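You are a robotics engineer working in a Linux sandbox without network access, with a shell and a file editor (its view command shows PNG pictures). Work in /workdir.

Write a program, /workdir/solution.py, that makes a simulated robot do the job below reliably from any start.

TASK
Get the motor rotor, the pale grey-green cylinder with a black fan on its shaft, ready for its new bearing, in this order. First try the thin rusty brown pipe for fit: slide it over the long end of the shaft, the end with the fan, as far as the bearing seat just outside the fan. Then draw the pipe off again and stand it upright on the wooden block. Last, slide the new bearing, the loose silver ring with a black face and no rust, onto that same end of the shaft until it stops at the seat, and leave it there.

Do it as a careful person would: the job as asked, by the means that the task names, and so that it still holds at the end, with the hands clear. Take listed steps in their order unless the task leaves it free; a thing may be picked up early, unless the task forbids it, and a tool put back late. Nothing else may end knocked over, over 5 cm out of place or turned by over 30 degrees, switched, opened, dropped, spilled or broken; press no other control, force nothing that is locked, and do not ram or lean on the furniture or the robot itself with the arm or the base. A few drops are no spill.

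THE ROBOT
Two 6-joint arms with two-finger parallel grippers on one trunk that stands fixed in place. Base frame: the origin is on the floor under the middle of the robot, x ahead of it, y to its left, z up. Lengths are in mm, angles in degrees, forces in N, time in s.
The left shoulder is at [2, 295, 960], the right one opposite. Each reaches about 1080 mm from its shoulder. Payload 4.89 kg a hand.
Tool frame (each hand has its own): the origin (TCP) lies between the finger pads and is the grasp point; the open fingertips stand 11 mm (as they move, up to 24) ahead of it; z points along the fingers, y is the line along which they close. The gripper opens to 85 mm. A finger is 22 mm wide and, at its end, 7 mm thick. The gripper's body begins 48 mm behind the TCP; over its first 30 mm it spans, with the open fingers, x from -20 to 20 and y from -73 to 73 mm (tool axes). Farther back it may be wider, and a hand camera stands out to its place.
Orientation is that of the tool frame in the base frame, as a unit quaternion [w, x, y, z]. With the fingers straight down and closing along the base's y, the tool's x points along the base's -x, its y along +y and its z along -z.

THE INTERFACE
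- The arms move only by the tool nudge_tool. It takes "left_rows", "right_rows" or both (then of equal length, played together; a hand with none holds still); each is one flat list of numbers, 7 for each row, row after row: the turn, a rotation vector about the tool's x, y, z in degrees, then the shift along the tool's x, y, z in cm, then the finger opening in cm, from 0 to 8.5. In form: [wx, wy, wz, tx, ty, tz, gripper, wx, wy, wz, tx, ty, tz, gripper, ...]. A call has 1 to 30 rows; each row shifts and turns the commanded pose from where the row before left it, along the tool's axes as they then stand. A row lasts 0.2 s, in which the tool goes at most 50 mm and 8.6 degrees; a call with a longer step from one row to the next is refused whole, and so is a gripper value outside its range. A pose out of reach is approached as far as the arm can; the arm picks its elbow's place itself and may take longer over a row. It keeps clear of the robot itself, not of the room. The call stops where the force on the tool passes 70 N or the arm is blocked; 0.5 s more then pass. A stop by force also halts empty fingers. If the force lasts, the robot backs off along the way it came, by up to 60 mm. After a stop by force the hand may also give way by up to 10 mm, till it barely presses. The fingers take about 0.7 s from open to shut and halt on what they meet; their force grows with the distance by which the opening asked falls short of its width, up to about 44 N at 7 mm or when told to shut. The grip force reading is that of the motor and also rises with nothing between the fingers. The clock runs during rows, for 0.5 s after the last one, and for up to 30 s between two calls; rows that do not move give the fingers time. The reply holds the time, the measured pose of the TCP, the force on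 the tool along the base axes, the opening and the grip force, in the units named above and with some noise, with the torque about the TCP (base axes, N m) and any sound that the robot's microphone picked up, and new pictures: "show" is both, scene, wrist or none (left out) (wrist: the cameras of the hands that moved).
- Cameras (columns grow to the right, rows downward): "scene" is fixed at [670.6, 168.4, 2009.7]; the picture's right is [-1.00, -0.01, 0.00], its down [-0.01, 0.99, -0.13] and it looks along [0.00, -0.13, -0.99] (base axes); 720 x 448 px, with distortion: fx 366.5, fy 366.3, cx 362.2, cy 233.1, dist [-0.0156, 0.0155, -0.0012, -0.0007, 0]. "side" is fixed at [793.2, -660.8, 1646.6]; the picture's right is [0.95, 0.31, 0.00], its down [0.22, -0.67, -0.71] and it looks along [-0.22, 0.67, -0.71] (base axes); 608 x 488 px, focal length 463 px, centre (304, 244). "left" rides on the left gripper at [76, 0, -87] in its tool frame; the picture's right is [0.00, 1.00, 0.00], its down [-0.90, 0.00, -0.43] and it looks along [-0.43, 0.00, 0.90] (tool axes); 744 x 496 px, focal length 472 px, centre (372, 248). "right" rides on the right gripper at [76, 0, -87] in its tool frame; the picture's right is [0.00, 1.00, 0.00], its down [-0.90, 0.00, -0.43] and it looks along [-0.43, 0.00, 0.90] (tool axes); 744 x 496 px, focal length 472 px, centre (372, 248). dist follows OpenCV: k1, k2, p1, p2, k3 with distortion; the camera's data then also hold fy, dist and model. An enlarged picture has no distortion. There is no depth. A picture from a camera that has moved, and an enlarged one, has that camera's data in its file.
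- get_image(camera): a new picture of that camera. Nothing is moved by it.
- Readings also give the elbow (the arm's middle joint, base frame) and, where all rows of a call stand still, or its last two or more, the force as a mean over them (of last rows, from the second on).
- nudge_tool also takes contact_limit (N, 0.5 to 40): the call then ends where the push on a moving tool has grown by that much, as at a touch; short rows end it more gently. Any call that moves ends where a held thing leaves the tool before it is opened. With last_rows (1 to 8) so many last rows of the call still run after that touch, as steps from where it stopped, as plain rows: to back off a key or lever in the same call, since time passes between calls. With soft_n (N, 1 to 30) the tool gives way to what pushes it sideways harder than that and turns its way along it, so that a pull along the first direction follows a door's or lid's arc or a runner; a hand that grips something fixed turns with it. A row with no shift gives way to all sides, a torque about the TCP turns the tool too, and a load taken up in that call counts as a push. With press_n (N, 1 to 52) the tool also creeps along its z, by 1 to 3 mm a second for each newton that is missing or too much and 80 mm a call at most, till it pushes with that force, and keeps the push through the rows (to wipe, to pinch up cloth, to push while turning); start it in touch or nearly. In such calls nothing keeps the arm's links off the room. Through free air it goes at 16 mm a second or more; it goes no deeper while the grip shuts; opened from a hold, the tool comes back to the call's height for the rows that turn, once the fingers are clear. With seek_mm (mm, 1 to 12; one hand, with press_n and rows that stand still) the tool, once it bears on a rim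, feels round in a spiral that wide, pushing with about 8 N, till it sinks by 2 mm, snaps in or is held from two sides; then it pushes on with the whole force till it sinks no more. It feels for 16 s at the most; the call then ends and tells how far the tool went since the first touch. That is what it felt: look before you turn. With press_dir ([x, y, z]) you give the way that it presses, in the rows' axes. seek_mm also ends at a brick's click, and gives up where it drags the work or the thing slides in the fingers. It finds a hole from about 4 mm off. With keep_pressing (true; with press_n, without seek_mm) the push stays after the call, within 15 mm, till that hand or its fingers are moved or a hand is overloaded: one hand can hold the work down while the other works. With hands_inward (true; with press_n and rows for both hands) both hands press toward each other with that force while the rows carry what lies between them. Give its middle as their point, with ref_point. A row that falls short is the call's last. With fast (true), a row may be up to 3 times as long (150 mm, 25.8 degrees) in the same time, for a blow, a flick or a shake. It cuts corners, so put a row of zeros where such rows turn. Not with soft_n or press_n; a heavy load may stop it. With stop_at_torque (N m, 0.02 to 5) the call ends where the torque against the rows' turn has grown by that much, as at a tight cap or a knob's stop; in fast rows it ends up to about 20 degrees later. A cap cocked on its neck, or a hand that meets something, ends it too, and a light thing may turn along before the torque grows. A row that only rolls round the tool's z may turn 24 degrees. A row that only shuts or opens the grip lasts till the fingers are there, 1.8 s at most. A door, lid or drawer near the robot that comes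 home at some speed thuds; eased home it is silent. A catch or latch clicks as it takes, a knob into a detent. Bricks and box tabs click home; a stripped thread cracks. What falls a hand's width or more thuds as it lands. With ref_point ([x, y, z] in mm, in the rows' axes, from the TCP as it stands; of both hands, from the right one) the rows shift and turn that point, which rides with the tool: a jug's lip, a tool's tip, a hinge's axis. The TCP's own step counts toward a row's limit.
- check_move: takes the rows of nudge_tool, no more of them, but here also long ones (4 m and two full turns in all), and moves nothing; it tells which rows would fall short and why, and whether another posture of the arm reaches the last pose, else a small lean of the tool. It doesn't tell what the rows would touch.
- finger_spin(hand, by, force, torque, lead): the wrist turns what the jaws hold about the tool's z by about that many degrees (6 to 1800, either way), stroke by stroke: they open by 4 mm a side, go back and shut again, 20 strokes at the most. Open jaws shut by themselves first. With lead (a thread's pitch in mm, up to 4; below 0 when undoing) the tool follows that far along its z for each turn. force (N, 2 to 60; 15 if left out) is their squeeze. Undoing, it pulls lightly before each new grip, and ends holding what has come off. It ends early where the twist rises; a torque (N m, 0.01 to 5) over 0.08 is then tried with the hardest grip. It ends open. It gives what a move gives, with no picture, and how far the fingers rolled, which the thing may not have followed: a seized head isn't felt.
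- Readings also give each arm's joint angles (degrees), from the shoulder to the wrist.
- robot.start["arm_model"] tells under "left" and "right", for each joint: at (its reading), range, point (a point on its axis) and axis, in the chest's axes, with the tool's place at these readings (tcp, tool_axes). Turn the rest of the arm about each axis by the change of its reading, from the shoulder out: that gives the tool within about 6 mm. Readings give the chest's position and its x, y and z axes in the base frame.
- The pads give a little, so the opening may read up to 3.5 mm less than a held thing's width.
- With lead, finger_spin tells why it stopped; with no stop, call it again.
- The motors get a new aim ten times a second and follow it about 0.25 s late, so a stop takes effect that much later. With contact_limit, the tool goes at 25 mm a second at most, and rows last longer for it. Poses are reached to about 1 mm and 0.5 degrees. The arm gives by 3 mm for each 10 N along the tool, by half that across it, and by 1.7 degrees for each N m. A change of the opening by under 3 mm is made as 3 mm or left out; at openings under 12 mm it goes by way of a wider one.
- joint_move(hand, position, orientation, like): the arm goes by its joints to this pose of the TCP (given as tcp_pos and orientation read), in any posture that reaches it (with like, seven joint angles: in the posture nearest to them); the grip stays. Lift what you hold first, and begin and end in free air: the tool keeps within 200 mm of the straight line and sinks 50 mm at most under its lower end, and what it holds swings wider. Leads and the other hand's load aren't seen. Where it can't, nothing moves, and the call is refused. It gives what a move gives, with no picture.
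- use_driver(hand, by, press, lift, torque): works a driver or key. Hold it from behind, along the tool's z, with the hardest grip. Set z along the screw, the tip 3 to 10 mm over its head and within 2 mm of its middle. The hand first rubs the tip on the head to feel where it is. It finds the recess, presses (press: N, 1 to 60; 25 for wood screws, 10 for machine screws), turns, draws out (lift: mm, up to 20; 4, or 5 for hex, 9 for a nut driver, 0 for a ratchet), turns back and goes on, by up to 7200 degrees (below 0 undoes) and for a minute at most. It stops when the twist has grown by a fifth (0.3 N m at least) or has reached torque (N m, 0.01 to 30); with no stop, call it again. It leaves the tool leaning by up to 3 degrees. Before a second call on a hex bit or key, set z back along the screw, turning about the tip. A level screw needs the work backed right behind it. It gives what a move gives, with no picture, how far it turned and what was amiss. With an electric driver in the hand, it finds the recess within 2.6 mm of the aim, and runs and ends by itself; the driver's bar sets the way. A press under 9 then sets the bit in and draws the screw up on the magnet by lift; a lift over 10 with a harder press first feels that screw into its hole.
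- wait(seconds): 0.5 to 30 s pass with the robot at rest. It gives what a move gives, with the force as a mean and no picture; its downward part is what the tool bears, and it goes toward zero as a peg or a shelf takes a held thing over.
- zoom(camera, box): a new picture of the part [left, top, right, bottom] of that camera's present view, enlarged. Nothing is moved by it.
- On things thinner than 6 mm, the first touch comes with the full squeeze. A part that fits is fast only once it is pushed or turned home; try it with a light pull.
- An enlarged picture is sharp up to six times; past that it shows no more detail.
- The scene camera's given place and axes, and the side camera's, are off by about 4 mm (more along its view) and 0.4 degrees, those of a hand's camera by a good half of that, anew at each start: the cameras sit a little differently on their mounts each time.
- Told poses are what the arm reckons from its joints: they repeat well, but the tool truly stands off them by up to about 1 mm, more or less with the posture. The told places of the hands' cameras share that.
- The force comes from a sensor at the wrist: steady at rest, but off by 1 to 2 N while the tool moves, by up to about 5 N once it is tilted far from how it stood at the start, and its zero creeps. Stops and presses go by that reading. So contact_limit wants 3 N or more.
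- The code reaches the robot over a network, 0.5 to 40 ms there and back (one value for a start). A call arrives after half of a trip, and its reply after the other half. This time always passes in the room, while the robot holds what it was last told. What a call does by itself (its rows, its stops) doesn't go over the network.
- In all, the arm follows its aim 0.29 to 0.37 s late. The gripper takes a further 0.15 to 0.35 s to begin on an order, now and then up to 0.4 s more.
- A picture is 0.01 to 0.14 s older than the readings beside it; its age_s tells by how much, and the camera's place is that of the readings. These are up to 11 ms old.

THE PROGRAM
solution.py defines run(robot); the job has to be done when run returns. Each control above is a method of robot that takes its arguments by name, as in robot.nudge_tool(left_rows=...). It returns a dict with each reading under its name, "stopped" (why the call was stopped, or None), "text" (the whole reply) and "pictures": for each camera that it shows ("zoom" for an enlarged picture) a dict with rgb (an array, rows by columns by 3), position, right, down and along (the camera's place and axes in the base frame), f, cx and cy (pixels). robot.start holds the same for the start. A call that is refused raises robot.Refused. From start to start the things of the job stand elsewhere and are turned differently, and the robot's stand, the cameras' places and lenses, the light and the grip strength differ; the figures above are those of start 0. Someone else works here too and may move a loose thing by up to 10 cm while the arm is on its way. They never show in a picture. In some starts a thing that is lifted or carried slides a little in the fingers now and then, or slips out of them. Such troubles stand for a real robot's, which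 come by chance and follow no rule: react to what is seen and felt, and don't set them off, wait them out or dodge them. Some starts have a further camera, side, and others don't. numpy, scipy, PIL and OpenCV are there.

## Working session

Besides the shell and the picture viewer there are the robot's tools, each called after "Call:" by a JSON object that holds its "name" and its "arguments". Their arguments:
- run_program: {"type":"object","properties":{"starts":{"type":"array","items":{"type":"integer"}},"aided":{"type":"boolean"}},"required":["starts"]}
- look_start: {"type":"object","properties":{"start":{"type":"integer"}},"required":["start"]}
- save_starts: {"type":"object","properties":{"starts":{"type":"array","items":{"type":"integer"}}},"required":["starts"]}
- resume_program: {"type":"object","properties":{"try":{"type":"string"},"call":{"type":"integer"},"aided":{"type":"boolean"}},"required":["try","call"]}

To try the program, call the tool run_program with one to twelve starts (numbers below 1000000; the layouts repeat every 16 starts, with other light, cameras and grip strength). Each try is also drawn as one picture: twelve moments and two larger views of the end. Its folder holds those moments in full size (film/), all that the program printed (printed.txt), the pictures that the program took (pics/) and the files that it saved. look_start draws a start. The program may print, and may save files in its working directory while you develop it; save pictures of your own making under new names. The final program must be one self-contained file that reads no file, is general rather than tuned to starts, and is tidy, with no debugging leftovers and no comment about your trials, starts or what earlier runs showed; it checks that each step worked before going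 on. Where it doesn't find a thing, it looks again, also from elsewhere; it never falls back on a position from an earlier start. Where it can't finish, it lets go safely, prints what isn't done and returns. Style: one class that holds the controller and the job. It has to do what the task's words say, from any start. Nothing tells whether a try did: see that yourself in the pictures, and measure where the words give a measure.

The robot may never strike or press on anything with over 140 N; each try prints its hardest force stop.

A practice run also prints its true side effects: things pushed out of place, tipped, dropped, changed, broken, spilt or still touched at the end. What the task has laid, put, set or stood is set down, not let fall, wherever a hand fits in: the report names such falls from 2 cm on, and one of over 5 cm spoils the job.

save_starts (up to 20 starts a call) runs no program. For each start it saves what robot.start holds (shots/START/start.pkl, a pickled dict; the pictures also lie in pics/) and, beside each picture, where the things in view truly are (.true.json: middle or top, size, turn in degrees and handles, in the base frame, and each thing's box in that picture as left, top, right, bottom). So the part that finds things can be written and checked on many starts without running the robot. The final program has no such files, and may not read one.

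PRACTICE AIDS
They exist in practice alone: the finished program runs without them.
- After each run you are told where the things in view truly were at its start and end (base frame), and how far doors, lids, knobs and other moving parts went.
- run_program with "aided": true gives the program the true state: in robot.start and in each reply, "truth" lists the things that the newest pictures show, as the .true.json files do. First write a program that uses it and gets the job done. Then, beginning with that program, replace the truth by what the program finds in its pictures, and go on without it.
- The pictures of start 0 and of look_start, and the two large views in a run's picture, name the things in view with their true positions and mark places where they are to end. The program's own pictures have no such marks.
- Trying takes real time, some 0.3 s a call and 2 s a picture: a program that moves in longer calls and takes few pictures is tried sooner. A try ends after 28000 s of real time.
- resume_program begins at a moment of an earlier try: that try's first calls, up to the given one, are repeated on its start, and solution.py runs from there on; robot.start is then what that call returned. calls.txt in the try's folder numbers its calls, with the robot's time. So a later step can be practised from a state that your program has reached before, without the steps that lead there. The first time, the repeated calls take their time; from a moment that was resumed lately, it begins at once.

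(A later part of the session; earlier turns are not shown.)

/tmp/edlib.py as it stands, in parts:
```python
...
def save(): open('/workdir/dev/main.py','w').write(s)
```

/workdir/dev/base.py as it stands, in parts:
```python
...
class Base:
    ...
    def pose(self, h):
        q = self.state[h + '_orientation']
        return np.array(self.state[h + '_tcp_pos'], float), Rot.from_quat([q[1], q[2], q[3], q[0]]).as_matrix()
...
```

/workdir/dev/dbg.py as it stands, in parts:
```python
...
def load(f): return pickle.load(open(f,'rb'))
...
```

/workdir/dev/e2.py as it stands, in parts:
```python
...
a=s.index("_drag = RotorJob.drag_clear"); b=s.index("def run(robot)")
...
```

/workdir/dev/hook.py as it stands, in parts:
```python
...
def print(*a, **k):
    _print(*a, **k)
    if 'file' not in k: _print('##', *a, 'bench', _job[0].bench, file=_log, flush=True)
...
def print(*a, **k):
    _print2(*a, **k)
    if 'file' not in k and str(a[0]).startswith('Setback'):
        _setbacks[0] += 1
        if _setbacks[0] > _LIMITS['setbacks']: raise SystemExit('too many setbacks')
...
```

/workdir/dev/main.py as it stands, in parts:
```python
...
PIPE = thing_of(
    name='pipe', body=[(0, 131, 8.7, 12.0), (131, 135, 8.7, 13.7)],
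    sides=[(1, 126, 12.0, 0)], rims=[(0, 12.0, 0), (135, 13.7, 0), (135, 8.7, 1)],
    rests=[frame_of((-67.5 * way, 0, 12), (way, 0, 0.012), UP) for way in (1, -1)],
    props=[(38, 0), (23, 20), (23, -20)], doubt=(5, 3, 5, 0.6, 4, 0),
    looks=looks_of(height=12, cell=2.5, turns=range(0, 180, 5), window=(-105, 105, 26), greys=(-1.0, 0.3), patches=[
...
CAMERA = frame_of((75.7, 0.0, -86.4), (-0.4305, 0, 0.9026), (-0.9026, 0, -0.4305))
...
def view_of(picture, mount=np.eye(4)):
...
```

```bash
cd /workdir; sed -n 760,1262p dev/main.py
```

```text
                scores = [agreement(views, height) for height in heights]
                heights = heights[np.argmax(scores)] + spread
            if max(scores) > 0.02:
                self.bench = float(heights)
                return
        raise RuntimeError('the bench was not found')

    def fixed_view(self, camera):
        return view_of(self.robot.get_image(camera=camera)['pictures'][camera])

    def fixed_views(self):
        yield self.overview
        self.park()
        yield from (self.fixed_view(camera) for camera in ('scene', 'side') if camera in self.robot.start['pictures'])

    def guises(self, thing):
        """The ways the thing may look: a bearing that has been handled may have landed on its edge."""
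        return [thing, BEARING_ON_EDGE] if thing is BEARING and thing.name in self.sources else [thing]

    def leads(self, thing):
        """Points to look at for the thing, each with the side to look from.

        First comes where it last was, then the shaft, then what the fixed cameras suggest, then the whole bench.
        """
        if thing.name in self.places:
            for side in (UP, self.places[thing.name][:3, 2]):
                yield middle_of(thing, self.places[thing.name]), side
        if thing.name in self.sources:
            yield self.places['rotor'][:3, 3], self.places['rotor'][:3, 2]
        for view in self.fixed_views():
            for guise in self.guises(thing):
                for frame in likenesses(guise, view, REACH, self.bench, 3):
                    yield middle_of(guise, frame @ guise.rests[0]), UP
        for y in np.arange(REACH[2] + 150, REACH[3], 200):
            for x in (700, 900):
                yield np.array([x, y, self.bench]), UP

    def look_at(self, point, side):
        """A view of the point from above and from that side, each time another, or None if no hand gets one."""
        aim = pose_of(-carry(CAMERA, 330 * unit((0, -0.17, 1))))
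        headings = rolled(DOWNWARD @ step_of(turn=(0, 0, self.random.uniform(0, 45))), 45)
        options = [pose_of(point) @ heading @ step_of(turn=(0, pitch, 0)) @ aim
                   for heading in headings for pitch in (0, -20)]
        options = [tool for tool in options if unit((tool @ CAMERA)[:3, 3] - point) @ side > 0.5]
        for hand in hands_for(point):
            tool = self.choose(hand, options, lambda option: [option])
            if tool is not None:
                self.use(hand)
                self.opening[hand] = WIDE_OPEN
                self.travel(tool)
                return self.view()
        return None

    def guesses(self, thing, view, point):
        """Poses that the view suggests for the thing near the point, each with its doubt."""
        block, loose = self.places.get('block'), np.maximum(thing.doubt, (4, 4, 4, 5, 4, 0))
        for guise in self.guises(thing):
            for frame in likenesses(guise, view, around(point, 220), self.bench, 2 + (thing.name in self.sources)):
                yield from ((frame @ rest, guise.doubt) for rest in guise.rests)
                ray = (view.pose - frame)[:3, 3]
                for lift, pitch in guise.props if block is not None and norm((frame - block)[:2, 3]) < 140 else ():
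                    propped = pose_of(ray * lift / ray[2]) @ frame @ step_of(turn=(0, pitch, 0))
                    yield from ((propped @ rest, loose) for rest in guise.rests)
        if thing.name in self.places:
            last = self.places[thing.name]
            yield last, loose
            if thing.props and block is not None and norm((last - block)[:2, 3]) < 60:
                yield raised(last, (block - last)[2, 3]), loose
        if thing.name in self.sources and norm(point - self.places['rotor'][:3, 3]) < 140:
            for station in range(-12, 40, 12):
                yield self.places['rotor'] @ pose_of((0, 0, station)), (1.5, 1.5, 5, 4, 4, 0)

    def recognise(self, thing, view, point):
        """The likeliest pose of the thing near the point and its support, or None for the pose."""
        fits = [(*fit(thing, guess, [view], doubt), doubt) for guess, doubt in self.guesses(thing, view, point)]
        fits = [(pose, share, doubt) for pose, share, doubt in fits
                if pose[0, 3] < REACH[1] and (thing is not PIPE or rusty(view, pose))]
        pose, support, _ = max(fits, key=lambda result: result[1], default=(None, 0, None))
        if support < 0.4:
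            return None, 0
        close = self.enlarged(view, carry(pose, extent_of(thing)))
        return max((fit(thing, guess, [close], np.multiply(doubt, 0.4))
                    for guess, share, doubt in fits if share > support - 0.2), key=lambda result: result[1])

    def find(self, thing):
        """Look for the thing with an empty hand, twice where a first look leaves doubt; returns its pose."""
        visited = []
        for point, side in self.leads(thing):
            if any(norm(point - earlier) < 50 and side @ whence > 0.8 for earlier, whence in visited):
                continue
            visited.append((point, side))
            for last_look in (False, True):
                view = self.look_at(point, side)
                pose, support = (None, 0) if view is None else self.recognise(thing, view, point)
                if pose is None:
                    break
                off_centre, point = norm((middle_of(thing, pose) - point)[:2]) > 70, middle_of(thing, pose)
                if support > 0.55 and (last_look or not off_centre):
                    self.places[thing.name] = pose
                    return pose
        raise RuntimeError(f'the {thing.name} was not found')

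    def confirm(self, thing, views, doubt, need=0.5):
        """Correct the thing's known pose from views that should show it there."""
        pose, support = fit(thing, self.places[thing.name], views, doubt)
        if support < need:
            raise RuntimeError(f'the {thing.name} is not seen where it should be')
        self.places[thing.name] = pose
        return pose

    def measure_hold(self, view):
        """Take the held part's pose in the fingers from the view."""
        part, guess = self.part, self.tool() @ self.held
        near, far = (fit(part, guess, [view], np.multiply(part.play, (1, k, k, k, 1, 1))) for k in (1, 4))
        pose, support = far if far[1] > near[1] + 0.04 else near
        if support < 0.5:
            raise RuntimeError(f'the {part.name} does not sit well in the fingers')
        self.held = inv(self.tool()) @ pose

    # Taking and leaving

    def overhung(self, part, place):
        """Whether another thing is in the way of lifting the part from this pose, unless it is on the shaft."""
        balls = np.vstack([balls_of(part, raised(place, height)) for height in (20, 45, 70)])
        return self.gap(balls, [part]) < 1 and not self.on_shaft(place)

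    def grasp_for(self, part, place, hands, grips, rise=45):
        """The first hand and grip with reach and room for the part at this pose, and the pose rolled to suit."""
        for hand, grip in product(hands, grips) if not (rise and self.overhung(part, place)) else ():
            arm = self.arms[hand]
            at_work = inverse(arm, self.places['rotor'] @ inv(grip), arm.at) if hand == 'right' else None
            tools = [pose @ inv(grip) for twin in part.twins for pose in rolled(place @ twin, 7.5)]
            tool = self.choose(hand, tools, lambda tool: [tool, backed(tool, 60), raised(tool, rise)], part, at_work)
            if tool is not None:
                return hand, grip, tool @ grip
        return None

    def grasp(self, part, hand, grip, place):
        """Look at the part from close by and shut the fingers on it."""
        self.use(hand)
        self.opening[hand], self.places[part.name] = part.width + LEEWAY, place
        self.travel(backed(place @ inv(grip), 60))
        if not self.close_on(part, self.confirm(part, [self.view()], part.doubt) @ inv(grip)):
            self.set_fingers(part.width + LEEWAY)
            self.bumps += list(carry(self.tool(), fingertips(self.width())))
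            raise RuntimeError(f'the fingers did not get round the {part.name}')
        self.part, self.held, self.bumps = part, grip, []

    def close_on(self, part, tool):
        """Feel the way to the tool pose and shut the fingers; returns whether they hold the part.

        Near the bench they touch it first, so as to just clear it as they shut.
        """
        lowest = carry(tool, fingertips(part.width))[:, 2].min()
        lying = lowest < self.bench + 8
        above = raised(tool, 6 * lying)
        self.move(backed(above, 45))
        if self.feel(above, 4.0):
            return False
        if lying:
            met = self.feel(raised(tool, -20), 1.5)
            touched = carry(self.tool(), fingertips(self.width()))[:, 2].min()
            if not met or abs(touched - self.bench) > 7:
                return False
            self.sources[part.name] = raised(tool, touched + 1.5 - lowest)
            self.move(self.sources[part.name])
        self.set_fingers(0.0)
        return -3 < self.width() - part.width < 6

    def drags_from(self, point):
        """Shifts along the bench, short ones and those toward the rotor's near side first."""
        aim = self.beside_rotor(-130)[:3, 3]
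        drags = [length * heading[:3, 0] for length in (25, 50, 80, 110) for heading in rolled(np.eye(4), 30)]
        return sorted(drags, key=lambda drag: norm(drag) + 0.7 * norm(point + drag - aim))

    def drag_pipe(self, hands):
        """Pinch the pipe wherever the fingers fit and drag it to where it can be lifted; returns whether they fit."""
        pinch = self.grasp_for(PIPE, self.places['pipe'], hands, PIPE.grips + PIPE.pinches, rise=0)
        if pinch is None:
            return False
        self.grasp(PIPE, *pinch)
        tool = self.tool()
        for grip, drag in product(PIPE.grips, self.drags_from(tool[:3, 3])):
            way = [pose_of(drag * share + 3 * UP) @ tool for share in (0.4, 0.7, 1.0)]
            if (all(self.strain(self.hand, pose) < np.inf for pose in way)
                    and self.grasp_for(PIPE, pose_of(drag) @ tool @ self.held, hands, [grip])):
                self.feel(pose_of(drag) @ tool, 4.0, 6.0)
                break
        self.let_go()
        return True

    def rake_for(self, place, hands):
        """A hand, its pose with a fingertip on top of the bearing, and a drag that frees the bearing, or None.

        A bearing on its edge is dragged along its axis, which tips it over.
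        """
        middle, axis, balls = middle_of(BEARING, place), place[:3, 2], balls_of(BEARING, place)
        on_edge, least = abs(axis[2]) < 0.7, min(self.gap(balls, []), 2) - 1
        drags = [drag for drag in self.drags_from(middle) if (not on_edge or abs(unit(drag) @ axis) > 0.8)
                 and all(self.gap(balls + (*shift, 0), []) > least for shift in np.linspace(0, drag, 12))]
        tools = [touching(middle + (20 if on_edge else 6) * UP, heading @ step_of(turn=(lean, pitch, 0)))
                 for heading in rolled(DOWNWARD) for lean in (-15, 15) for pitch in (-40, -20, 20, 40)]
        for hand in hands:
            self.opening[hand] = 0.0
            free = [tool for tool in tools
                    if all(self.strain(hand, backed(tool, back)) < np.inf for back in (0, 30, 60, 90))]
            for drag in drags if free else ():
                ends = [pose_of((*(middle + drag - lag * unit(drag))[:2], self.bench)) for lag in (12, 0)]
                if all(self.grasp_for(BEARING, end, hands, BEARING.grips) for end in ends):
                    tool = self.choose(hand, free, lambda tool: line(tool, pose_of(drag) @ tool, 25.0))
                    if tool is not None:
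                        return hand, tool, drag
        return None

    def rake_bearing(self, hands):
        """Draw the bearing out with a corner of the shut fingers pressed into its bore; returns whether they fit."""
        place = self.places.pop('bearing')
        plan = self.rake_for(place, hands)
        self.places['bearing'] = place
        if plan is None:
            return False
        hand, tool, drag = plan
        self.use(hand)
        self.travel(backed(tool, 90))
        if self.feel(backed(tool, 8), 4.0):
            self.bumps += list(carry(self.tool(), fingertips(0)))
            raise RuntimeError('the fingers did not get to the bearing')
        self.feel(raised(tool, -8), 1.2)
        self.feel(pose_of(drag - 1.5 * UP) @ self.tool(), 3.0, 14.0)
        self.places['bearing'] = pose_of(drag) @ place
        self.back_away()
        self.park()
        return True

    def pick(self, part, hands, grips):
        """Lift the part from its known place, or take it off the shaft."""
        for drags_left in (3, 2, 1, 0):
            plan = self.grasp_for(part, self.places[part.name], hands, grips)
            if plan is not None:
                break
            if not drags_left or not (self.drag_pipe(hands) if part is PIPE else self.rake_bearing(hands)):
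                self.bumps = []
                raise RuntimeError(f'the {part.name} is out of reach')
            self.find(part)
        self.grasp(part, *plan)
        if self.on_shaft(self.places[part.name]):
            self.draw_off()
        else:
            self.move(raised(self.tool(), 45))
        self.measure_hold(self.view())
        return plan[1]

    def let_go(self):
        width, self.part = self.part.width, None
        self.set_fingers(width + 6)
        self.set_fingers(width + LEEWAY)
        self.back_away()

    def footing_for(self, place, support):
        """The held part's pose, rolled to where the working hand best sets it down there, or None."""
        def stations(option):
            tool = raised(option, 4) @ inv(self.held)
            return [tool, raised(tool, 45), backed(tool, 70)]
        return self.choose(self.hand, rolled(place), stations, support)

    def set_down(self, place, support=None):
        """Bring the held part to rest at this pose, by touch."""
        part, footing = self.part, self.footing_for(place, support)
        if footing is None:
            raise RuntimeError(f'there is no way to set the {part.name} down')
        self.travel(raised(footing, 25) @ inv(self.held))
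        self.measure_hold(self.view())
        self.move(raised(footing, 16) @ inv(self.held))
        touched = self.feel(raised(footing, -12) @ inv(self.held), 1.5)
        if not touched or self.places[part.name][2, 3] > footing[2, 3] + 12:
            raise RuntimeError(f'the {part.name} found no footing where it should')
        self.places[part.name][2, 3] = footing[2, 3]
        self.let_go()

    def put_back(self):
        """Lay the held part down by touch: where it was taken from, beside that, or else right where it is."""
        if self.on_shaft(self.places[self.part.name]):
            self.draw_off()
        for shift in (0, 60, -60, 120, -120):
            above = pose_of((0, shift, 45)) @ self.sources[self.part.name]
            if self.strain(self.hand, raised(above, -35)) < np.inf and self.route(self.tool(), above):
                self.travel(above)
                break
        if not self.feel(raised(self.tool(), self.bench - self.tool()[2, 3]), 2.0):
            raise RuntimeError(f'the {self.part.name} did not come to rest')
        self.let_go()

    def beside_rotor(self, station):
        """A frame on the bench at the rotor's near side, its x along the shaft."""
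        rotor = self.places['rotor']
        across = unit(np.cross(UP, rotor[:3, 2]))
        spot = carry(rotor, (0, 0, station)) - 125 * np.sign(across @ rotor[:3, 3]) * across
        return frame_of((*spot[:2], self.bench), UP, across)

    def handy_place(self):
        """A pose on bare bench beside the rotor, from which the right hand can take the held part."""
        part, view = self.part, self.fixed_view('scene')
        spots = [self.beside_rotor(station) for station in range(-130, -400, -40)]
        spots.sort(key=lambda spot: plan_of(view, around(spot[:, 3], 35), self.bench, 5.0).image[..., 0].std() > 0.1)
        for place in (spot @ part.rests[0] for spot in spots):
            if self.grasp_for(part, place, ['right'], part.grips[:1]) and self.footing_for(place, None) is not None:
                return place
        raise RuntimeError(f'there is no handy place for the {part.name}')

    def take(self, part):
        """Get the part from its known place into the right hand, in the grip that is fit for the shaft."""
        grip = self.pick(part, hands_for(self.places[part.name][:3, 3]), part.grips)
        if self.hand == 'left' or grip is not part.grips[0]:
            self.set_down(self.handy_place())
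            self.pick(part, ['right'], part.grips[:1])

    def empty_hand(self):
        if self.part is None:
            self.back_away()
        else:
            self.put_back()

    # Work on the shaft

    def mouth(self, tool=None):
        """The middle of the held part's leading end, in the rotor's frame."""
        return (inv(self.places['rotor']) @ (self.tool() if tool is None else tool) @ self.held)[:3, 3]

    def on_shaft(self, place):
        mouth = carry(inv(self.places['rotor']), place[:3, 3])
        return norm(mouth[:2]) < 15 and 3 * SHOULDER < mouth[2] < CLEAR

    def at_shaft(self, offset):
        """The tool pose that holds the part in line with the shaft, its mouth at this offset from the seat."""
        return self.places['rotor'] @ pose_of(offset) @ inv(self.held)

    def slide(self, station, stride, limit=4.0):
        """Move the part along the shaft to the station; returns whether it was held up before."""
        return self.feel(self.at_shaft((*self.aim, station)), stride, limit)

    def slide_home(self, station):
        """Slide on, slowly from near the station where a stop is due, till the stop holds."""
        self.slide(min(station + 6, self.mouth()[2]), 2.5)
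        for _ in range(6):
            before = self.mouth()[2]
            if not self.slide(station + SHOULDER - 8, 1.2):
                raise RuntimeError('no stop was met on the shaft')
            if self.mouth()[2] > before - 0.7:
                return

    def draw_off(self):
        for _ in range(4):
            way = self.places['rotor'][:3, 2] * (CLEAR + 5 - self.mouth()[2])
            if not self.feel(pose_of(way) @ self.tool(), 4.0, 7.0):
                return
        part = self.part
        self.let_go()
        raise RuntimeError(f'the {part.name} does not come off the shaft')

    def carry_level(self, goal):
        """Carry a part that would roll if it fell on its edge flat, and tip it only at the goal."""
        if self.part is BEARING:
            flat = pose_of(carry(goal, self.pivot()), (self.tool() @ self.held)[:3, :3])
            ready = inverse(self.arms['right'], goal, self.joints('right'))
            waiting = self.choose('right', [pose @ inv(self.held) for pose in rolled(flat)], lambda tool: [tool],
                                  near=ready)
            if waiting is not None:
                self.travel(waiting)
        self.travel(goal)

    def bring_to_shaft(self):
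        """Hold the part before the shaft's tip and measure both from there."""
        perch = self.part.perch
        sight = (0, perch, CLEAR - 4)
        rotor = self.choose('right', rolled(self.places['rotor']), lambda option: [
            option @ pose_of(offset) @ inv(self.held)
            for offset in ((0, 0, 0), (0, 60, CLEAR), (0, perch, CLEAR))], ROTOR)
        if rotor is None:
            raise RuntimeError('the shaft is out of reach')
        self.places['rotor'] = rotor
        self.carry_level(self.at_shaft((0, perch, CLEAR + 12)))
        self.feel(self.at_shaft(sight), 4.0)
        view = self.view()
        self.measure_hold(view)
        close = self.enlarged(view, carry(rotor, np.vstack([SHAFT_END, sight])))
        views = [without(each, self.part, self.tool() @ self.held) for each in (view, close)]
        self.confirm(ROTOR, views, (2, 2, 1, 0.1, 0.3, 0), 0.4)

    def pass_step(self, station, clearance):
        """Try offsets round the aim, likeliest first; returns whether the part went over the step at the station."""
        possible = self.aim + 0.6 * self.random.standard_t(4, (1200, 2))
        for _ in range(12):
            self.slide(station - 10, 1.2)
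            touched, mouth = self.tool(), self.mouth()
            if mouth[2] < station - 6:
                return True
            self.slide(mouth[2] + 4, 3.0, 7.0)
            self.measure_hold(self.view())
            possible = possible[norm(possible - self.mouth(touched)[:2], axis=1) > clearance]
            self.aim += possible[(cdist(possible, possible) < clearance).sum(1).argmax()] - mouth[:2]
            self.slide(mouth[2] + 4, 3.0)
        return False

    def put_on_shaft(self, part):
        """Take the part and slip it over the shaft's tip and the step behind the thread."""
        self.find(ROTOR)
        self.find(part)
        self.take(part)
        self.bring_to_shaft()
        self.aim = np.zeros(2)
        self.move(self.at_shaft((0, 0, CLEAR)))
        if self.slide(STEP + 5, 2.5):
            raise RuntimeError(f'the {part.name} met the tip of the shaft')
        if not self.pass_step(STEP, 0.55):
            raise RuntimeError(f'the {part.name} does not go over the step of the shaft')

    def push_home(self):
        """Push the released bearing against its seat with the fingertips, and feel that it is there."""
        self.held, self.aim, face = BEARING.grips[0], np.zeros(2), extent_of(BEARING)[:, 2].max()
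        self.opening[self.hand] = ASTRIDE
        self.move(self.at_shaft((0, 0, CLEAR)))
        self.slide_home(face)
        if self.mouth()[2] > face + 2.5:
            raise RuntimeError('the bearing is not at its seat')
        self.places['bearing'] = self.places['rotor']
        self.back_away()

    # The job

    def survey(self):
        self.measure_bench()
        self.park()
        self.overview = self.fixed_view('scene')

    def try_pipe(self):
        """Slide the pipe up to the seat, and over it as far as the shoulder if it goes without force."""
        self.find(BLOCK)
        self.put_on_shaft(PIPE)
        self.slide(SEAT + 6, 2.5)
        self.slide_home(SHOULDER if self.pass_step(SEAT, 0.3) else SEAT)
        self.measure_hold(self.view())
        if self.mouth()[2] > SEAT + 3.5:
            raise RuntimeError('the pipe stuck before the seat')

    def pipe_stands(self):
        pipe = inv(self.find(BLOCK)) @ self.find(PIPE)
        return pipe[2, 2] > 0.99 and np.abs(pipe[:2, 3]).max() < 33 and abs(pipe[2, 3]) < 10

    def stand_pipe(self):
        """Draw the pipe off and stand it on the block, unless it is seen standing there."""
        if self.part is PIPE:
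            self.draw_off()
        elif self.pipe_stands():
            return
        else:
            self.take(PIPE)
        top = self.places['block'][:3, 3]
        aside = carry(inv(self.places['rotor']), top) * [1, 1, 0]
        self.set_down(pose_of(top + 8 * unit(self.places['rotor'][:3, :3] @ aside * [1, 1, 0])), BLOCK)
        if self.confirm(PIPE, [self.view()], (2, 2, 2, 1.5, 1.5, 0))[2, 2] < 0.99:
            raise RuntimeError('the pipe does not stand upright')

    def fit_bearing(self):
        """Slide the bearing on till it stops, let go, and feel and see that it is at the seat."""
        self.put_on_shaft(BEARING)
        self.slide_home(SEAT)
        self.let_go()
        self.push_home()
        self.confirm(BEARING, [self.view()], (1.5, 1.5, 2, 2, 2, 0), 0.35)

    def attempt(self, step, tries=10):
        """Carry out a step, beginning it anew with an empty hand when it fails; returns whether it worked."""
        for count in range(tries):
            try:
                if count:
                    self.empty_hand()
                step()
                return True
            except (RuntimeError, self.robot.Refused) as trouble:
                print(f'Setback: {trouble}.')
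        return False

    def withdraw(self):
        self.empty_hand()
        self.opening[self.hand] = WIDE_OPEN
        self.park()

    def run(self):
        steps = [(self.survey, 'surveying the bench'),
                 (self.try_pipe, 'trying the pipe on the shaft'),
                 (self.stand_pipe, 'standing the pipe on the block'),
                 (self.fit_bearing, 'sliding the bearing to its seat'),
                 (self.stand_pipe, 'seeing that the pipe still stands')]
        while steps and self.attempt(steps[0][0]):
            print(f'Done: {steps.pop(0)[1]}.')
        if not self.attempt(self.withdraw, 3):
            steps.append((self.withdraw, 'taking the hands away'))
        for _, work in steps:
            print(f'Not done: {work}.')


def run(robot):
    RotorJob(robot).run()
```

```bash
cd /workdir; ls; ls runs 2>/dev/null | tail -5; OMP_NUM_THREADS=1 python3 dev/chk.py 024; cat dev/t37.py; cat dev/t36.py; cat dev/inject.py; cat dev/hook.py; cat dev/edlib.py
```

```text
__pycache__
dev
pics
runs
shots
solution.py
start0
024_start213
024_start215
024_start216
025_start0
025_start2
204 NO PICTURE
205 mouth-seat [ -0.9  -0.8 -10.3] support 0.80
206 NO PICTURE
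207 mouth-seat [ 1.1 -0.3 -9.9] support 0.88
208 mouth-seat [ 0.1  0.4 -9.9] support 0.76
209 mouth-seat [  0.2  -0.6 -11.1] support 0.81
210 mouth-seat [  0.5   0.9 -10.8] support 0.81
211 mouth-seat [ -0.9  -0.8 -11.4] support 0.82
212 mouth-seat [ -1.3  -0.7 -10.8] support 0.67
213 mouth-seat [ -0.   -1.4 -11.3] support 0.68
215 mouth-seat [-0.1 -1.4 -9.4] support 0.90
216 mouth-seat [ -0.7  -0.5 -10.8] support 0.71
# coverage: pipe rolled against the rotor
from kin import *
import time
seed=int(sys.argv[1]); rng=np.random.default_rng(seed); N=int(sys.argv[2]); part=PIPE
def gap(world,pose):
    b=np.array([[0,0,z,12] for z in np.linspace(3,132,44)]); c=carry(pose,b[:,:3]); return min((gap_to(t,world[t.name],c)-b[:,3]).min() for t in (ROTOR,BLOCK))
bad=0
for k in range(N):
    n=rng.integers(16); w=world_of(n); seat=w['rotor'][:3,3]*[1,1,0]+[0,0,860]
    y=rng.choice([rng.uniform(115,135),rng.uniform(-20,200)]); best=None
    yaws=np.arange(-14,15,2.0) if rng.random()<0.6 else [rng.normal(0,10)]
    rest=PIPE.rests[rng.integers(2)]
    for yaw in yaws:
        x=-110
        while x<-10 and gap(w,step_of(seat+[x+2,y,0],(0,0,90+yaw))@rest)>-0.5: x+=2
        if best is None or x>best[0]: best=(x,yaw)
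    f=step_of(seat+[best[0]+1.5,y,0],(0,0,90+best[1])); w['pipe']=f@rest
    job=Kin(start_of(n),w); job.survey(); job.find(BLOCK); job.find(ROTOR); used=[]
    def grasp(s,p,h,g,place):
        used.append(h[0]+str([i for i,x in enumerate(p.grips+p.pinches) if x is g][0])+'@%d,%d'%tuple((middle_of(p,place)-seat)[:2])); RotorJob.grasp(s,p,h,g,place)
    Kin.grasp=grasp; t=time.time()
    try: job.find(part); job.take(part); job.bring_to_shaft(); r='ok'
    except RuntimeError as e: r=str(e); bad+=1
    if r!='ok' or job.notes or len(sys.argv)>3: print(n,(f[:2,3]-seat[:2]).round(),'yaw %.0f'%best[1],used,r,job.notes[:1],'%.0fs'%(time.time()-t),flush=True)
print('bad',bad,'of',N)
from kin import *
import main as M, glob
from PIL import Image
from dbg import show, grid
M.plan_of=_plan=__import__('kin')._plan
import importlib
run='/workdir/runs/024_start206/pics/'
def pic(n):
    f=glob.glob(run+'%03d_*.png'%n)[0] if isinstance(n,int) else run+n+'.png'
    d=json.load(open(f[:-4]+'.json')); d['rgb']=np.array(Image.open(f).convert('RGB')); return d
v0=view_of(pic('000_right')); seen,_=fit(OPEN_FINGERS,v0.pose@inv(CAMERA),[v0],(3,3,4,.01,.01,.15)); mount=inv(CAMERA)@inv(seen)@v0.pose
def view(n,w=85):
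    v=view_of(pic(n),mount); hide_fingers(v,v.pose@inv(CAMERA),w); return v
w=world_of(14); rotor=w['rotor']
if __name__=='__main__':
    ims=[]
    for yaw in (9,-9):
      for way in (1,-1):
        d=way*np.array([-np.sin(np.radians(yaw)),np.cos(np.radians(yaw)),0]); g=frame_of(np.array([802,-64,872.])-67.5*d,d+[0,0,.012],UP)
        for n,wd in ((106,85),(112,38),(131,38)):
            v=view(n,wd); p,s=fit(PIPE,g,[v],PIPE.doubt); p2,s2=fit(PIPE,g,[without(v,ROTOR,rotor)],PIPE.doubt)
            print(yaw,way,n,'%.2f'%s,middle_of(PIPE,p),p[:3,2].round(2).tolist(),'masked %.2f'%s2,middle_of(PIPE,p2))
            if yaw==9: ims.append(show(M,PIPE,p,v,(500,333),1,1.5,f'{way} {n} {s:.2f}'))
    grid(ims,3)


# ---- fault injection (aided runs): opens the fingers at a random loaded row, a few times a start
_NAMES = {'pipe': 'steel drift pipe', 'bearing': 'new bearing'}
_LIMITS.update(setbacks=14, looks=48)
class _Robot:
    def __init__(s, robot):
        s.r = robot; s.start = robot.start; s.Refused = robot.Refused
        s.rng = np.random.default_rng(int(robot.start['pictures']['left']['rgb'].sum()))
        s.left = dict(_DROPS); s.count = 0; s.due = None; s.watch = None; s.truth = {}; s.radius = None
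    def __getattr__(s, k): return getattr(s.r, k)
    def get_image(s, **k):
        r = s.r.get_image(**k); job = _job[0]
        for t in r.get('truth') or []:
            s.truth[t['name']] = t
            if s.watch and t['name'] == _NAMES[s.watch]:
                c = np.array(t['centre']) - job.places['rotor'][:3, 3] * [1, 1, 0] - [0, 0, 860]
                print('LIES', s.watch, c.round(), 'tilt', t.get('tilt'), 'yaw', t.get('yaw')); s.watch = None
        return r
    def nudge_tool(s, **k):
        job = _job[0]; rows = k.get('right_rows'); where = _stack()
        f = _sys._getframe(1); names = []
        while f: names.append(f.f_code.co_name); f = f.f_back
        if rows is None or job.part is None or 'drag_pipe' in names:
            s.count, s.due = 0, None
            return s.r.nudge_tool(**k)
        if job.on_shaft(job.tool() @ job.held) and job.mouth()[2] < 45 or 'set_down' in names and 'contact_limit' in k:
            return s.r.nudge_tool(**k)
        n, name = len(rows) // 7, job.part.name
        weight = 0.3 if 'contact_limit' in k else 1.0
        if s.due is None:
            span = ((4, 40) if 'stand_pipe' in names and 'take' in names else (12, 95)) if name == 'pipe' else (18, 42)
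            s.due = s.rng.uniform(*span) if s.left[name] > 0 else 1e9
        if _NEAR and name == 'bearing' and s.due < 1e8:
            if s.radius is None: s.radius = s.rng.uniform(62, 105)
            pose, hit = job.tool(), None
            for i in range(n):
                pose = pose @ step_of(np.array(rows[7 * i + 3:7 * i + 6]) * 10, rows[7 * i:7 * i + 3])
                if hit is None and 'bring_to_shaft' in names and norm((middle_of(job.part, pose @ job.held) - job.places['rotor'][:3, 3])[:2]) < s.radius: hit = i
            if hit is None: return s.r.nudge_tool(**k)
            s.count, s.due, weight, s.radius = 0, max(hit - 1, 0), 1.0, None
        if s.count + n * weight < s.due:
            s.count += n * weight
            return s.r.nudge_tool(**k)
        at = max(int((s.due - s.count) / weight) - 1, 0); s.left[name] -= 1; s.count, s.due = 0, None
        rows = list(rows[:7 * (at + 3)])
        for i in range(at, len(rows) // 7): rows[7 * i + 6] = (job.part.width + 8) / 10
        k['right_rows'] = rows; r = s.r.nudge_tool(**k); s.r.wait(seconds=1.0)
        r = s.r.nudge_tool(right_rows=[0.0] * 7); job.reading = r
        c = middle_of(job.part, job.tool() @ job.held) - job.places['rotor'][:3, 3] * [1, 1, 0] - [0, 0, 860]
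        print('INJECT', name, where, f'row {at}/{n} at', c.round(), 'up %.2f' % (job.tool() @ job.held)[2, 2], 'width', job.width()); s.watch = name
        return r
_find = RotorJob.find
def find(self, thing):
    pose = _find(self, thing); t = self.robot.truth.get(_NAMES.get(thing.name))
    if t and norm(middle_of(thing, pose) - t['centre']) > 5: print('OFF', thing.name, (middle_of(thing, pose) - t['centre']).round())
    return pose
RotorJob.find = find
def _wrap(name, thing):
    inner = getattr(RotorJob, name)
    def outer(self, hands):
        a = middle_of(thing, self.places[thing.name]); done = inner(self, hands); print('DRAGGED', done, (middle_of(thing, self.places[thing.name]) - a).round()); self.robot.watch = thing.name
        return done
    setattr(RotorJob, name, outer)
_wrap('drag_pipe', PIPE); _wrap('rake_bearing', BEARING)
def run(robot):
    RotorJob(_Robot(robot)).run()
_DROPS = dict(pipe=0, bearing=3); _NEAR = True


# ---- development hook
import pickle as _pickle, sys as _sys, time as _time
np.set_printoptions(precision=2, suppress=True, linewidth=170)
_log = open('log.txt', 'w'); _n = [0]; _job = [None]; _LIMITS = dict(setbacks=9, looks=40)
def _say(*a): print(*a, file=_log, flush=True)
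def _stack():
    f = _sys._getframe(2); out = []
    while f:
        if f.f_code.co_name in RotorJob.__dict__ and f.f_code.co_name not in ('run', 'attempt'): out.append(f.f_code.co_name)
        f = f.f_back
    return '<'.join(out[:3])
_fit = fit
def fit(thing, guess, views, doubt):
    pose, support = _fit(thing, guess, views, doubt)
    name = getattr(thing, 'name', 'fingers'); where = _stack(); job = _job[0]
    _n[0] += 1
    _say(f'  fit{_n[0]:03d} {name} {where} s={support:.2f} at', pose[:3, 3].round(1), 'z', pose[:3, 2].round(3).tolist(), 'moved', np.concatenate(difference(guess, pose))[:5])
    if job is not None:
        small = [dict(vars(v), rgb=cv2.imencode('.png', v.rgb.astype(np.uint8))[1], hidden=cv2.imencode('.png', v.hidden)[1]) for v in views]
        _pickle.dump(dict(name=name, where=where, guess=guess, views=small, doubt=doubt, pose=pose, support=support, tool=job.tool(), held=job.held, width=job.width(), hand=job.hand, mount=job.mounts[job.hand], places=dict(job.places)), open(f'fit{_n[0]:03d}.pkl', 'wb'))
    return pose, support
_follow = RotorJob.follow
def follow(self, path, **options):
    try:
        return _follow(self, path, **options)
    finally:
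        r = self.reading; h = self.hand
        extra = f' mouth {self.mouth()}' if self.held is not None and 'rotor' in self.places and norm(self.mouth()) < 80 else ''
        _say(f"{r['clock']:6.1f} {h[0]} {_stack()} n={len(path)} at {r[h + '_tcp_pos']} F={r[h + '_force']} w={r[h + '_width']} q={self.joints(h).round().astype(int).tolist()}{extra}", 'STOP ' + r['stopped'][:60] if r['stopped'] else '')
RotorJob.follow = follow
_init = RotorJob.__init__
def init(self, robot):
    _init(self, robot); _job[0] = self
RotorJob.__init__ = init
_print = print
def print(*a, **k):
    _print(*a, **k)
    if 'file' not in k: _print('##', *a, 'bench', _job[0].bench, file=_log, flush=True)
_lik = likenesses
def likenesses(thing, view, area, level, count):
    out = _lik(thing, view, area, level, count); _say('  like', getattr(thing, 'name', 'edge'), [f[:2, 3].round().tolist() for f in out]); return out
_attempt = RotorJob.attempt
_setbacks = [0]
_print2 = print
def print(*a, **k):
    _print2(*a, **k)
    if 'file' not in k and str(a[0]).startswith('Setback'):
        _setbacks[0] += 1
        if _setbacks[0] > _LIMITS['setbacks']: raise SystemExit('too many setbacks')
_look = RotorJob.look_at; _looks = [0]
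def look_at(self, *a):
    _looks[0] += 1
    if _looks[0] > _LIMITS['looks']: raise SystemExit('too many looks')
    return _look(self, *a)
RotorJob.look_at = look_at
_empty = RotorJob.empty_hand
def empty_hand(self):
    _pickle.dump({k: v for k, v in vars(self).items() if k not in ('robot', 'reading')} | dict(start={k: v for k, v in self.robot.start.items()}, clock=self.reading['clock']), open(f'state{_setbacks[0]}.pkl', 'wb'))
    return _empty(self)
RotorJob.empty_hand = empty_hand
s=open('/workdir/dev/main.py').read()
def rep(a,b,n=1):
    global s
    assert s.count(a)==n,(s.count(a),a)
    s=s.replace(a,b)
def between(a,b,new):
    global s
    i=s.index(a); j=s.index(b,i); s=s[:i]+new+s[j:]
def save(): open('/workdir/dev/main.py','w').write(s)
```

```bash
cd /workdir; cat dev/kin.py; cat dev/chk.py; cat runs/024_start204/printed.txt; ls runs/024_start204 runs/024_start204/pics | head -70
```

```text
# kinematic harness: runs the job's motion planning with perfect seeing and touch
import sys; sys.path.insert(0,'/workdir/dev')
import main as M, pickle, json, numpy as np
from main import *
from types import SimpleNamespace as NS
np.set_printoptions(precision=1, suppress=True, linewidth=170)
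_plan=M.plan_of
M.plan_of=lambda *a: NS(image=np.zeros((2,2,3)))
M.mount_of=lambda p: np.eye(4)
class Kin(RotorJob):
    def __init__(s,start,world):
        super().__init__(NS(start=start,Refused=KeyError)); s.reading=dict(start); s.world=world; s.bench=860.0; s.notes=[]; s.t=0; s.carried=[]
        s.overview=view_of(start['pictures']['scene'])
    def put(s,tool):
        arm=s.arms[s.hand]; q=inverse(arm,tool,s.joints(s.hand))
        if q is None:
            q=inverse(arm,tool,arm.at)
            s.notes.append(f'IK {"jump" if q is not None else "fail"} {sys._getframe(2).f_code.co_name}<{sys._getframe(3).f_code.co_name} {tool[:3,3]}')
            if q is None: q=s.joints(s.hand)
        full=np.array(s.reading[s.hand+'_joint angles']); full[arm.moving]=q
        x,y,z,w=Rotation.from_matrix(tool[:3,:3]).as_quat()
        s.reading.update({s.hand+'_joint angles':full,s.hand+'_tcp_pos':tool[:3,3],s.hand+'_orientation':[w,x,y,z]})
    def follow(s,path,**o):
        for p in path:
            s.put(p); s.t+=0.2
            if s.part is not None: s.carried.append((s.part.name,s.hand,(p@s.held)[:3,3],(p@s.held)[2,2]))
        s.t+=0.6
        s.reading[s.hand+'_width']=s.opening[s.hand] or s.target.width
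        s.check_hold()
        if s.part is not None: s.world[s.part.name]=s.places[s.part.name]
        return False
    def view(s,box=None): return s.overview
    def fixed_view(s,c): return s.overview
    def enlarged(s,v,p): return v
    def measure_hold(s,v): pass
    def measure_bench(s): s.use('right'); s.travel(pose_of((540,-140,1240))@DOWNWARD)
    def survey(s): s.measure_bench(); s.park()
    def confirm(s,t,*a): return s.places[t.name]
    def find(s,t):
        s.target=t
        if s.look_at(middle_of(t,s.world[t.name]),UP) is None: raise RuntimeError('no look at '+t.name)
        s.places[t.name]=s.world[t.name]; return s.world[t.name]
    def close_on(s,part,tool):
        low=carry(tool,fingertips(part.width))[:,2].min()
        if low<868: tool=s.sources[part.name]=raised(tool,861.5-low)
        s.move(tool); s.set_fingers(0.0); return True
    def pass_step(s,*a): return True
    def slide_home(s,z): s.slide(z,5)
    def feel(s,goal,stride,limit=4.0):
        down=sys._getframe(1).f_code.co_name in('set_down','put_back')
        s.follow(line(s.tool(),raised(goal,12) if down else goal,10)); return down
def world_of(n):
    t=json.load(open(f'/workdir/shots/{n}/pics/000_scene.true.json')); t=t if isinstance(t,list) else t.get('things',t)
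    d={x['name']:np.array(x.get('centre') or x.get('top'),float) for x in t}
    seat=d['front bearing seat']
    return dict(rotor=frame_of(seat,(0,-.9866,.1633),UP),pipe=frame_of(seat+[-144,118+67.5,-50],(0,-1,.012),UP),block=pose_of(seat+[-100,-115,-24]),bearing=pose_of(d['new bearing']-[0,0,6]))
def start_of(n): return pickle.load(open(f'/workdir/shots/{n}/start.pkl','rb'))
def play(job,steps):
    for st in steps:
        try: getattr(job,st)()
        except RuntimeError as e: return f'{st}: {e}'
    return 'ok'
def describe(job):
    out=[]
    for key in (('pipe','right'),('bearing','left'),('bearing','right')):
        c=[x for x in job.carried if x[:2]==key]
        if c:
            P=np.array([x[2] for x in c]); out.append(f'{key[0][0]}{key[1][0]} n={len(c)} high={(P[:,2]>935).sum()} top={P[:,2].max()-860:.0f} from={P[0,:2].round()}')
    return ' | '.join(out)
if __name__=='__main__':
    for n in map(int,sys.argv[1:]):
        job=Kin(start_of(n),world_of(n))
        print(n,play(job,['survey','try_pipe','stand_pipe','fit_bearing','stand_pipe','withdraw']),f't={job.t:.0f}',describe(job),job.notes[:3],flush=True)
# usage: chk.py RUN : pipe's deepest place against the true seat, from the program's own pictures
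import sys,glob,json,re; sys.path.insert(0,'/workdir/dev')
from main import *
from PIL import Image
def pic(f):
    d=json.load(open(f[:-4]+'.json')); d['rgb']=np.array(Image.open(f).convert('RGB')); return d
tiles=[]
for run in sorted(glob.glob(f'/workdir/runs/{sys.argv[1]}_start*'),key=lambda r:int(r.split('start')[1])):
    n=int(run.split('start')[1])
    t=json.load(open(f'/workdir/shots/{n%16}/pics/000_scene.true.json')); t=t if isinstance(t,list) else t.get('things',t)
    seat=[x for x in t if x['name']=='front bearing seat'][0]; seat=np.array(seat.get('top') or seat['centre'])
    rotor=frame_of(seat,(0,-.9866,.1633),UP); mount=mount_of(pic(run+'/pics/000_right.png')); best=None
    for f in sorted(glob.glob(run+'/pics/*_right.png')):
        v=view_of(pic(f),mount); tool=v.pose@inv(CAMERA); g=tool@PIPE.grips[0]; m=carry(inv(rotor),g[:3,3])
        if norm(m[:2])<8 and abs(m[2])<20 and g[:3,2]@rotor[:3,2]>0.99:
            hide_fingers(v,tool,24); p,s=fit(PIPE,g,[v],np.multiply(PIPE.play,(1,3,3,3,1,1))); m=carry(inv(rotor),p[:3,3])
            if best is None or m[2]<best[0][2]: best=(m,s,v)
    if best is None: print(n,'NO PICTURE'); continue
    m,s,v=best; print(n,'mouth-seat',m.round(1),'support %.2f'%s)
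    u,w=project(v,seat).round().astype(int); im=cv2.copyMakeBorder(v.rgb.astype(np.uint8)[...,::-1],80,80,80,80,0)[w+20:w+140,u:u+160]
    im=cv2.resize(im,None,fx=2,fy=2,interpolation=cv2.INTER_CUBIC); cv2.putText(im,str(n),(4,18),0,0.6,(0,255,255),2); cv2.drawMarker(im,(160,120),(0,255,0),0,10); tiles.append(im)
while len(tiles)%4: tiles.append(tiles[0]*0)
cv2.imwrite('/tmp/m.png',np.vstack([np.hstack(tiles[i:i+4]) for i in range(0,len(tiles),4)]))
Done: surveying the bench.
Done: trying the pipe on the shaft.
Done: standing the pipe on the block.
Done: sliding the bearing to its seat.
Done: seeing that the pipe still stands.
runs/024_start204:
calls.txt
film
film.png
pics
printed.txt
solution.py

runs/024_start204/pics:
000_left.json
000_left.png
000_right.json
000_right.png
000_scene.json
000_scene.png
000_side.json
000_side.png
005_right.json
005_right.png
009_right.json
009_right.png
012_scene.json
012_scene.png
016_right.json
016_right.png
017_zoom.json
017_zoom.png
021_right.json
021_right.png
022_zoom.json
022_zoom.png
026_right.json
026_right.png
027_zoom.json
027_zoom.png
031_right.json
031_right.png
041_right.json
041_right.png
048_right.json
048_right.png
049_zoom.json
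049_zoom.png
059_right.json
059_right.png
068_right.json
068_right.png
074_right.json
074_right.png
083_right.json
083_right.png
087_right.json
087_right.png
088_zoom.json
088_zoom.png
093_left.json
093_left.png
094_zoom.json
094_zoom.png
098_left.json
098_left.png
107_left.json
107_left.png
108_scene.json
108_scene.png
113_left.json
113_left.png
125_right.json
125_right.png
134_right.json
```

```bash
cd /workdir; python3 - <<'E'
import sys,glob,json; sys.path.insert(0,'dev')
from main import *
from PIL import Image
np.set_printoptions(precision=1,suppress=True)
t=json.load(open('shots/12/pics/000_scene.true.json')); t=t if isinstance(t,list) else t.get('things',t)
print([(x['name'],x.get('top') or x['centre']) for x in t if 'seat' in x['name']])
ims=[]
for n in (48,59,68,74):
    f=f'runs/024_start204/pics/{n:03d}_right.png'; d=json.load(open(f[:-4]+'.json')); d['rgb']=np.array(Image.open(f).convert('RGB'))
    v=view_of(d); print(n,(v.pose@inv(CAMERA)@PIPE.grips[0])[:3,3]); ims.append(d['rgb'])
Image.fromarray(np.vstack([np.hstack(ims[:2]),np.hstack(ims[2:])])).save('/tmp/a.png')
E
```

```text
[('front bearing seat', [840.0, -235.0, 922.0])]
48 [ 845.6 -294.8  913.8]
59 [ 841.  -243.2  914.9]
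68 [ 841.2 -227.8  911. ]
74 [ 737.6 -357.9  922.4]
```

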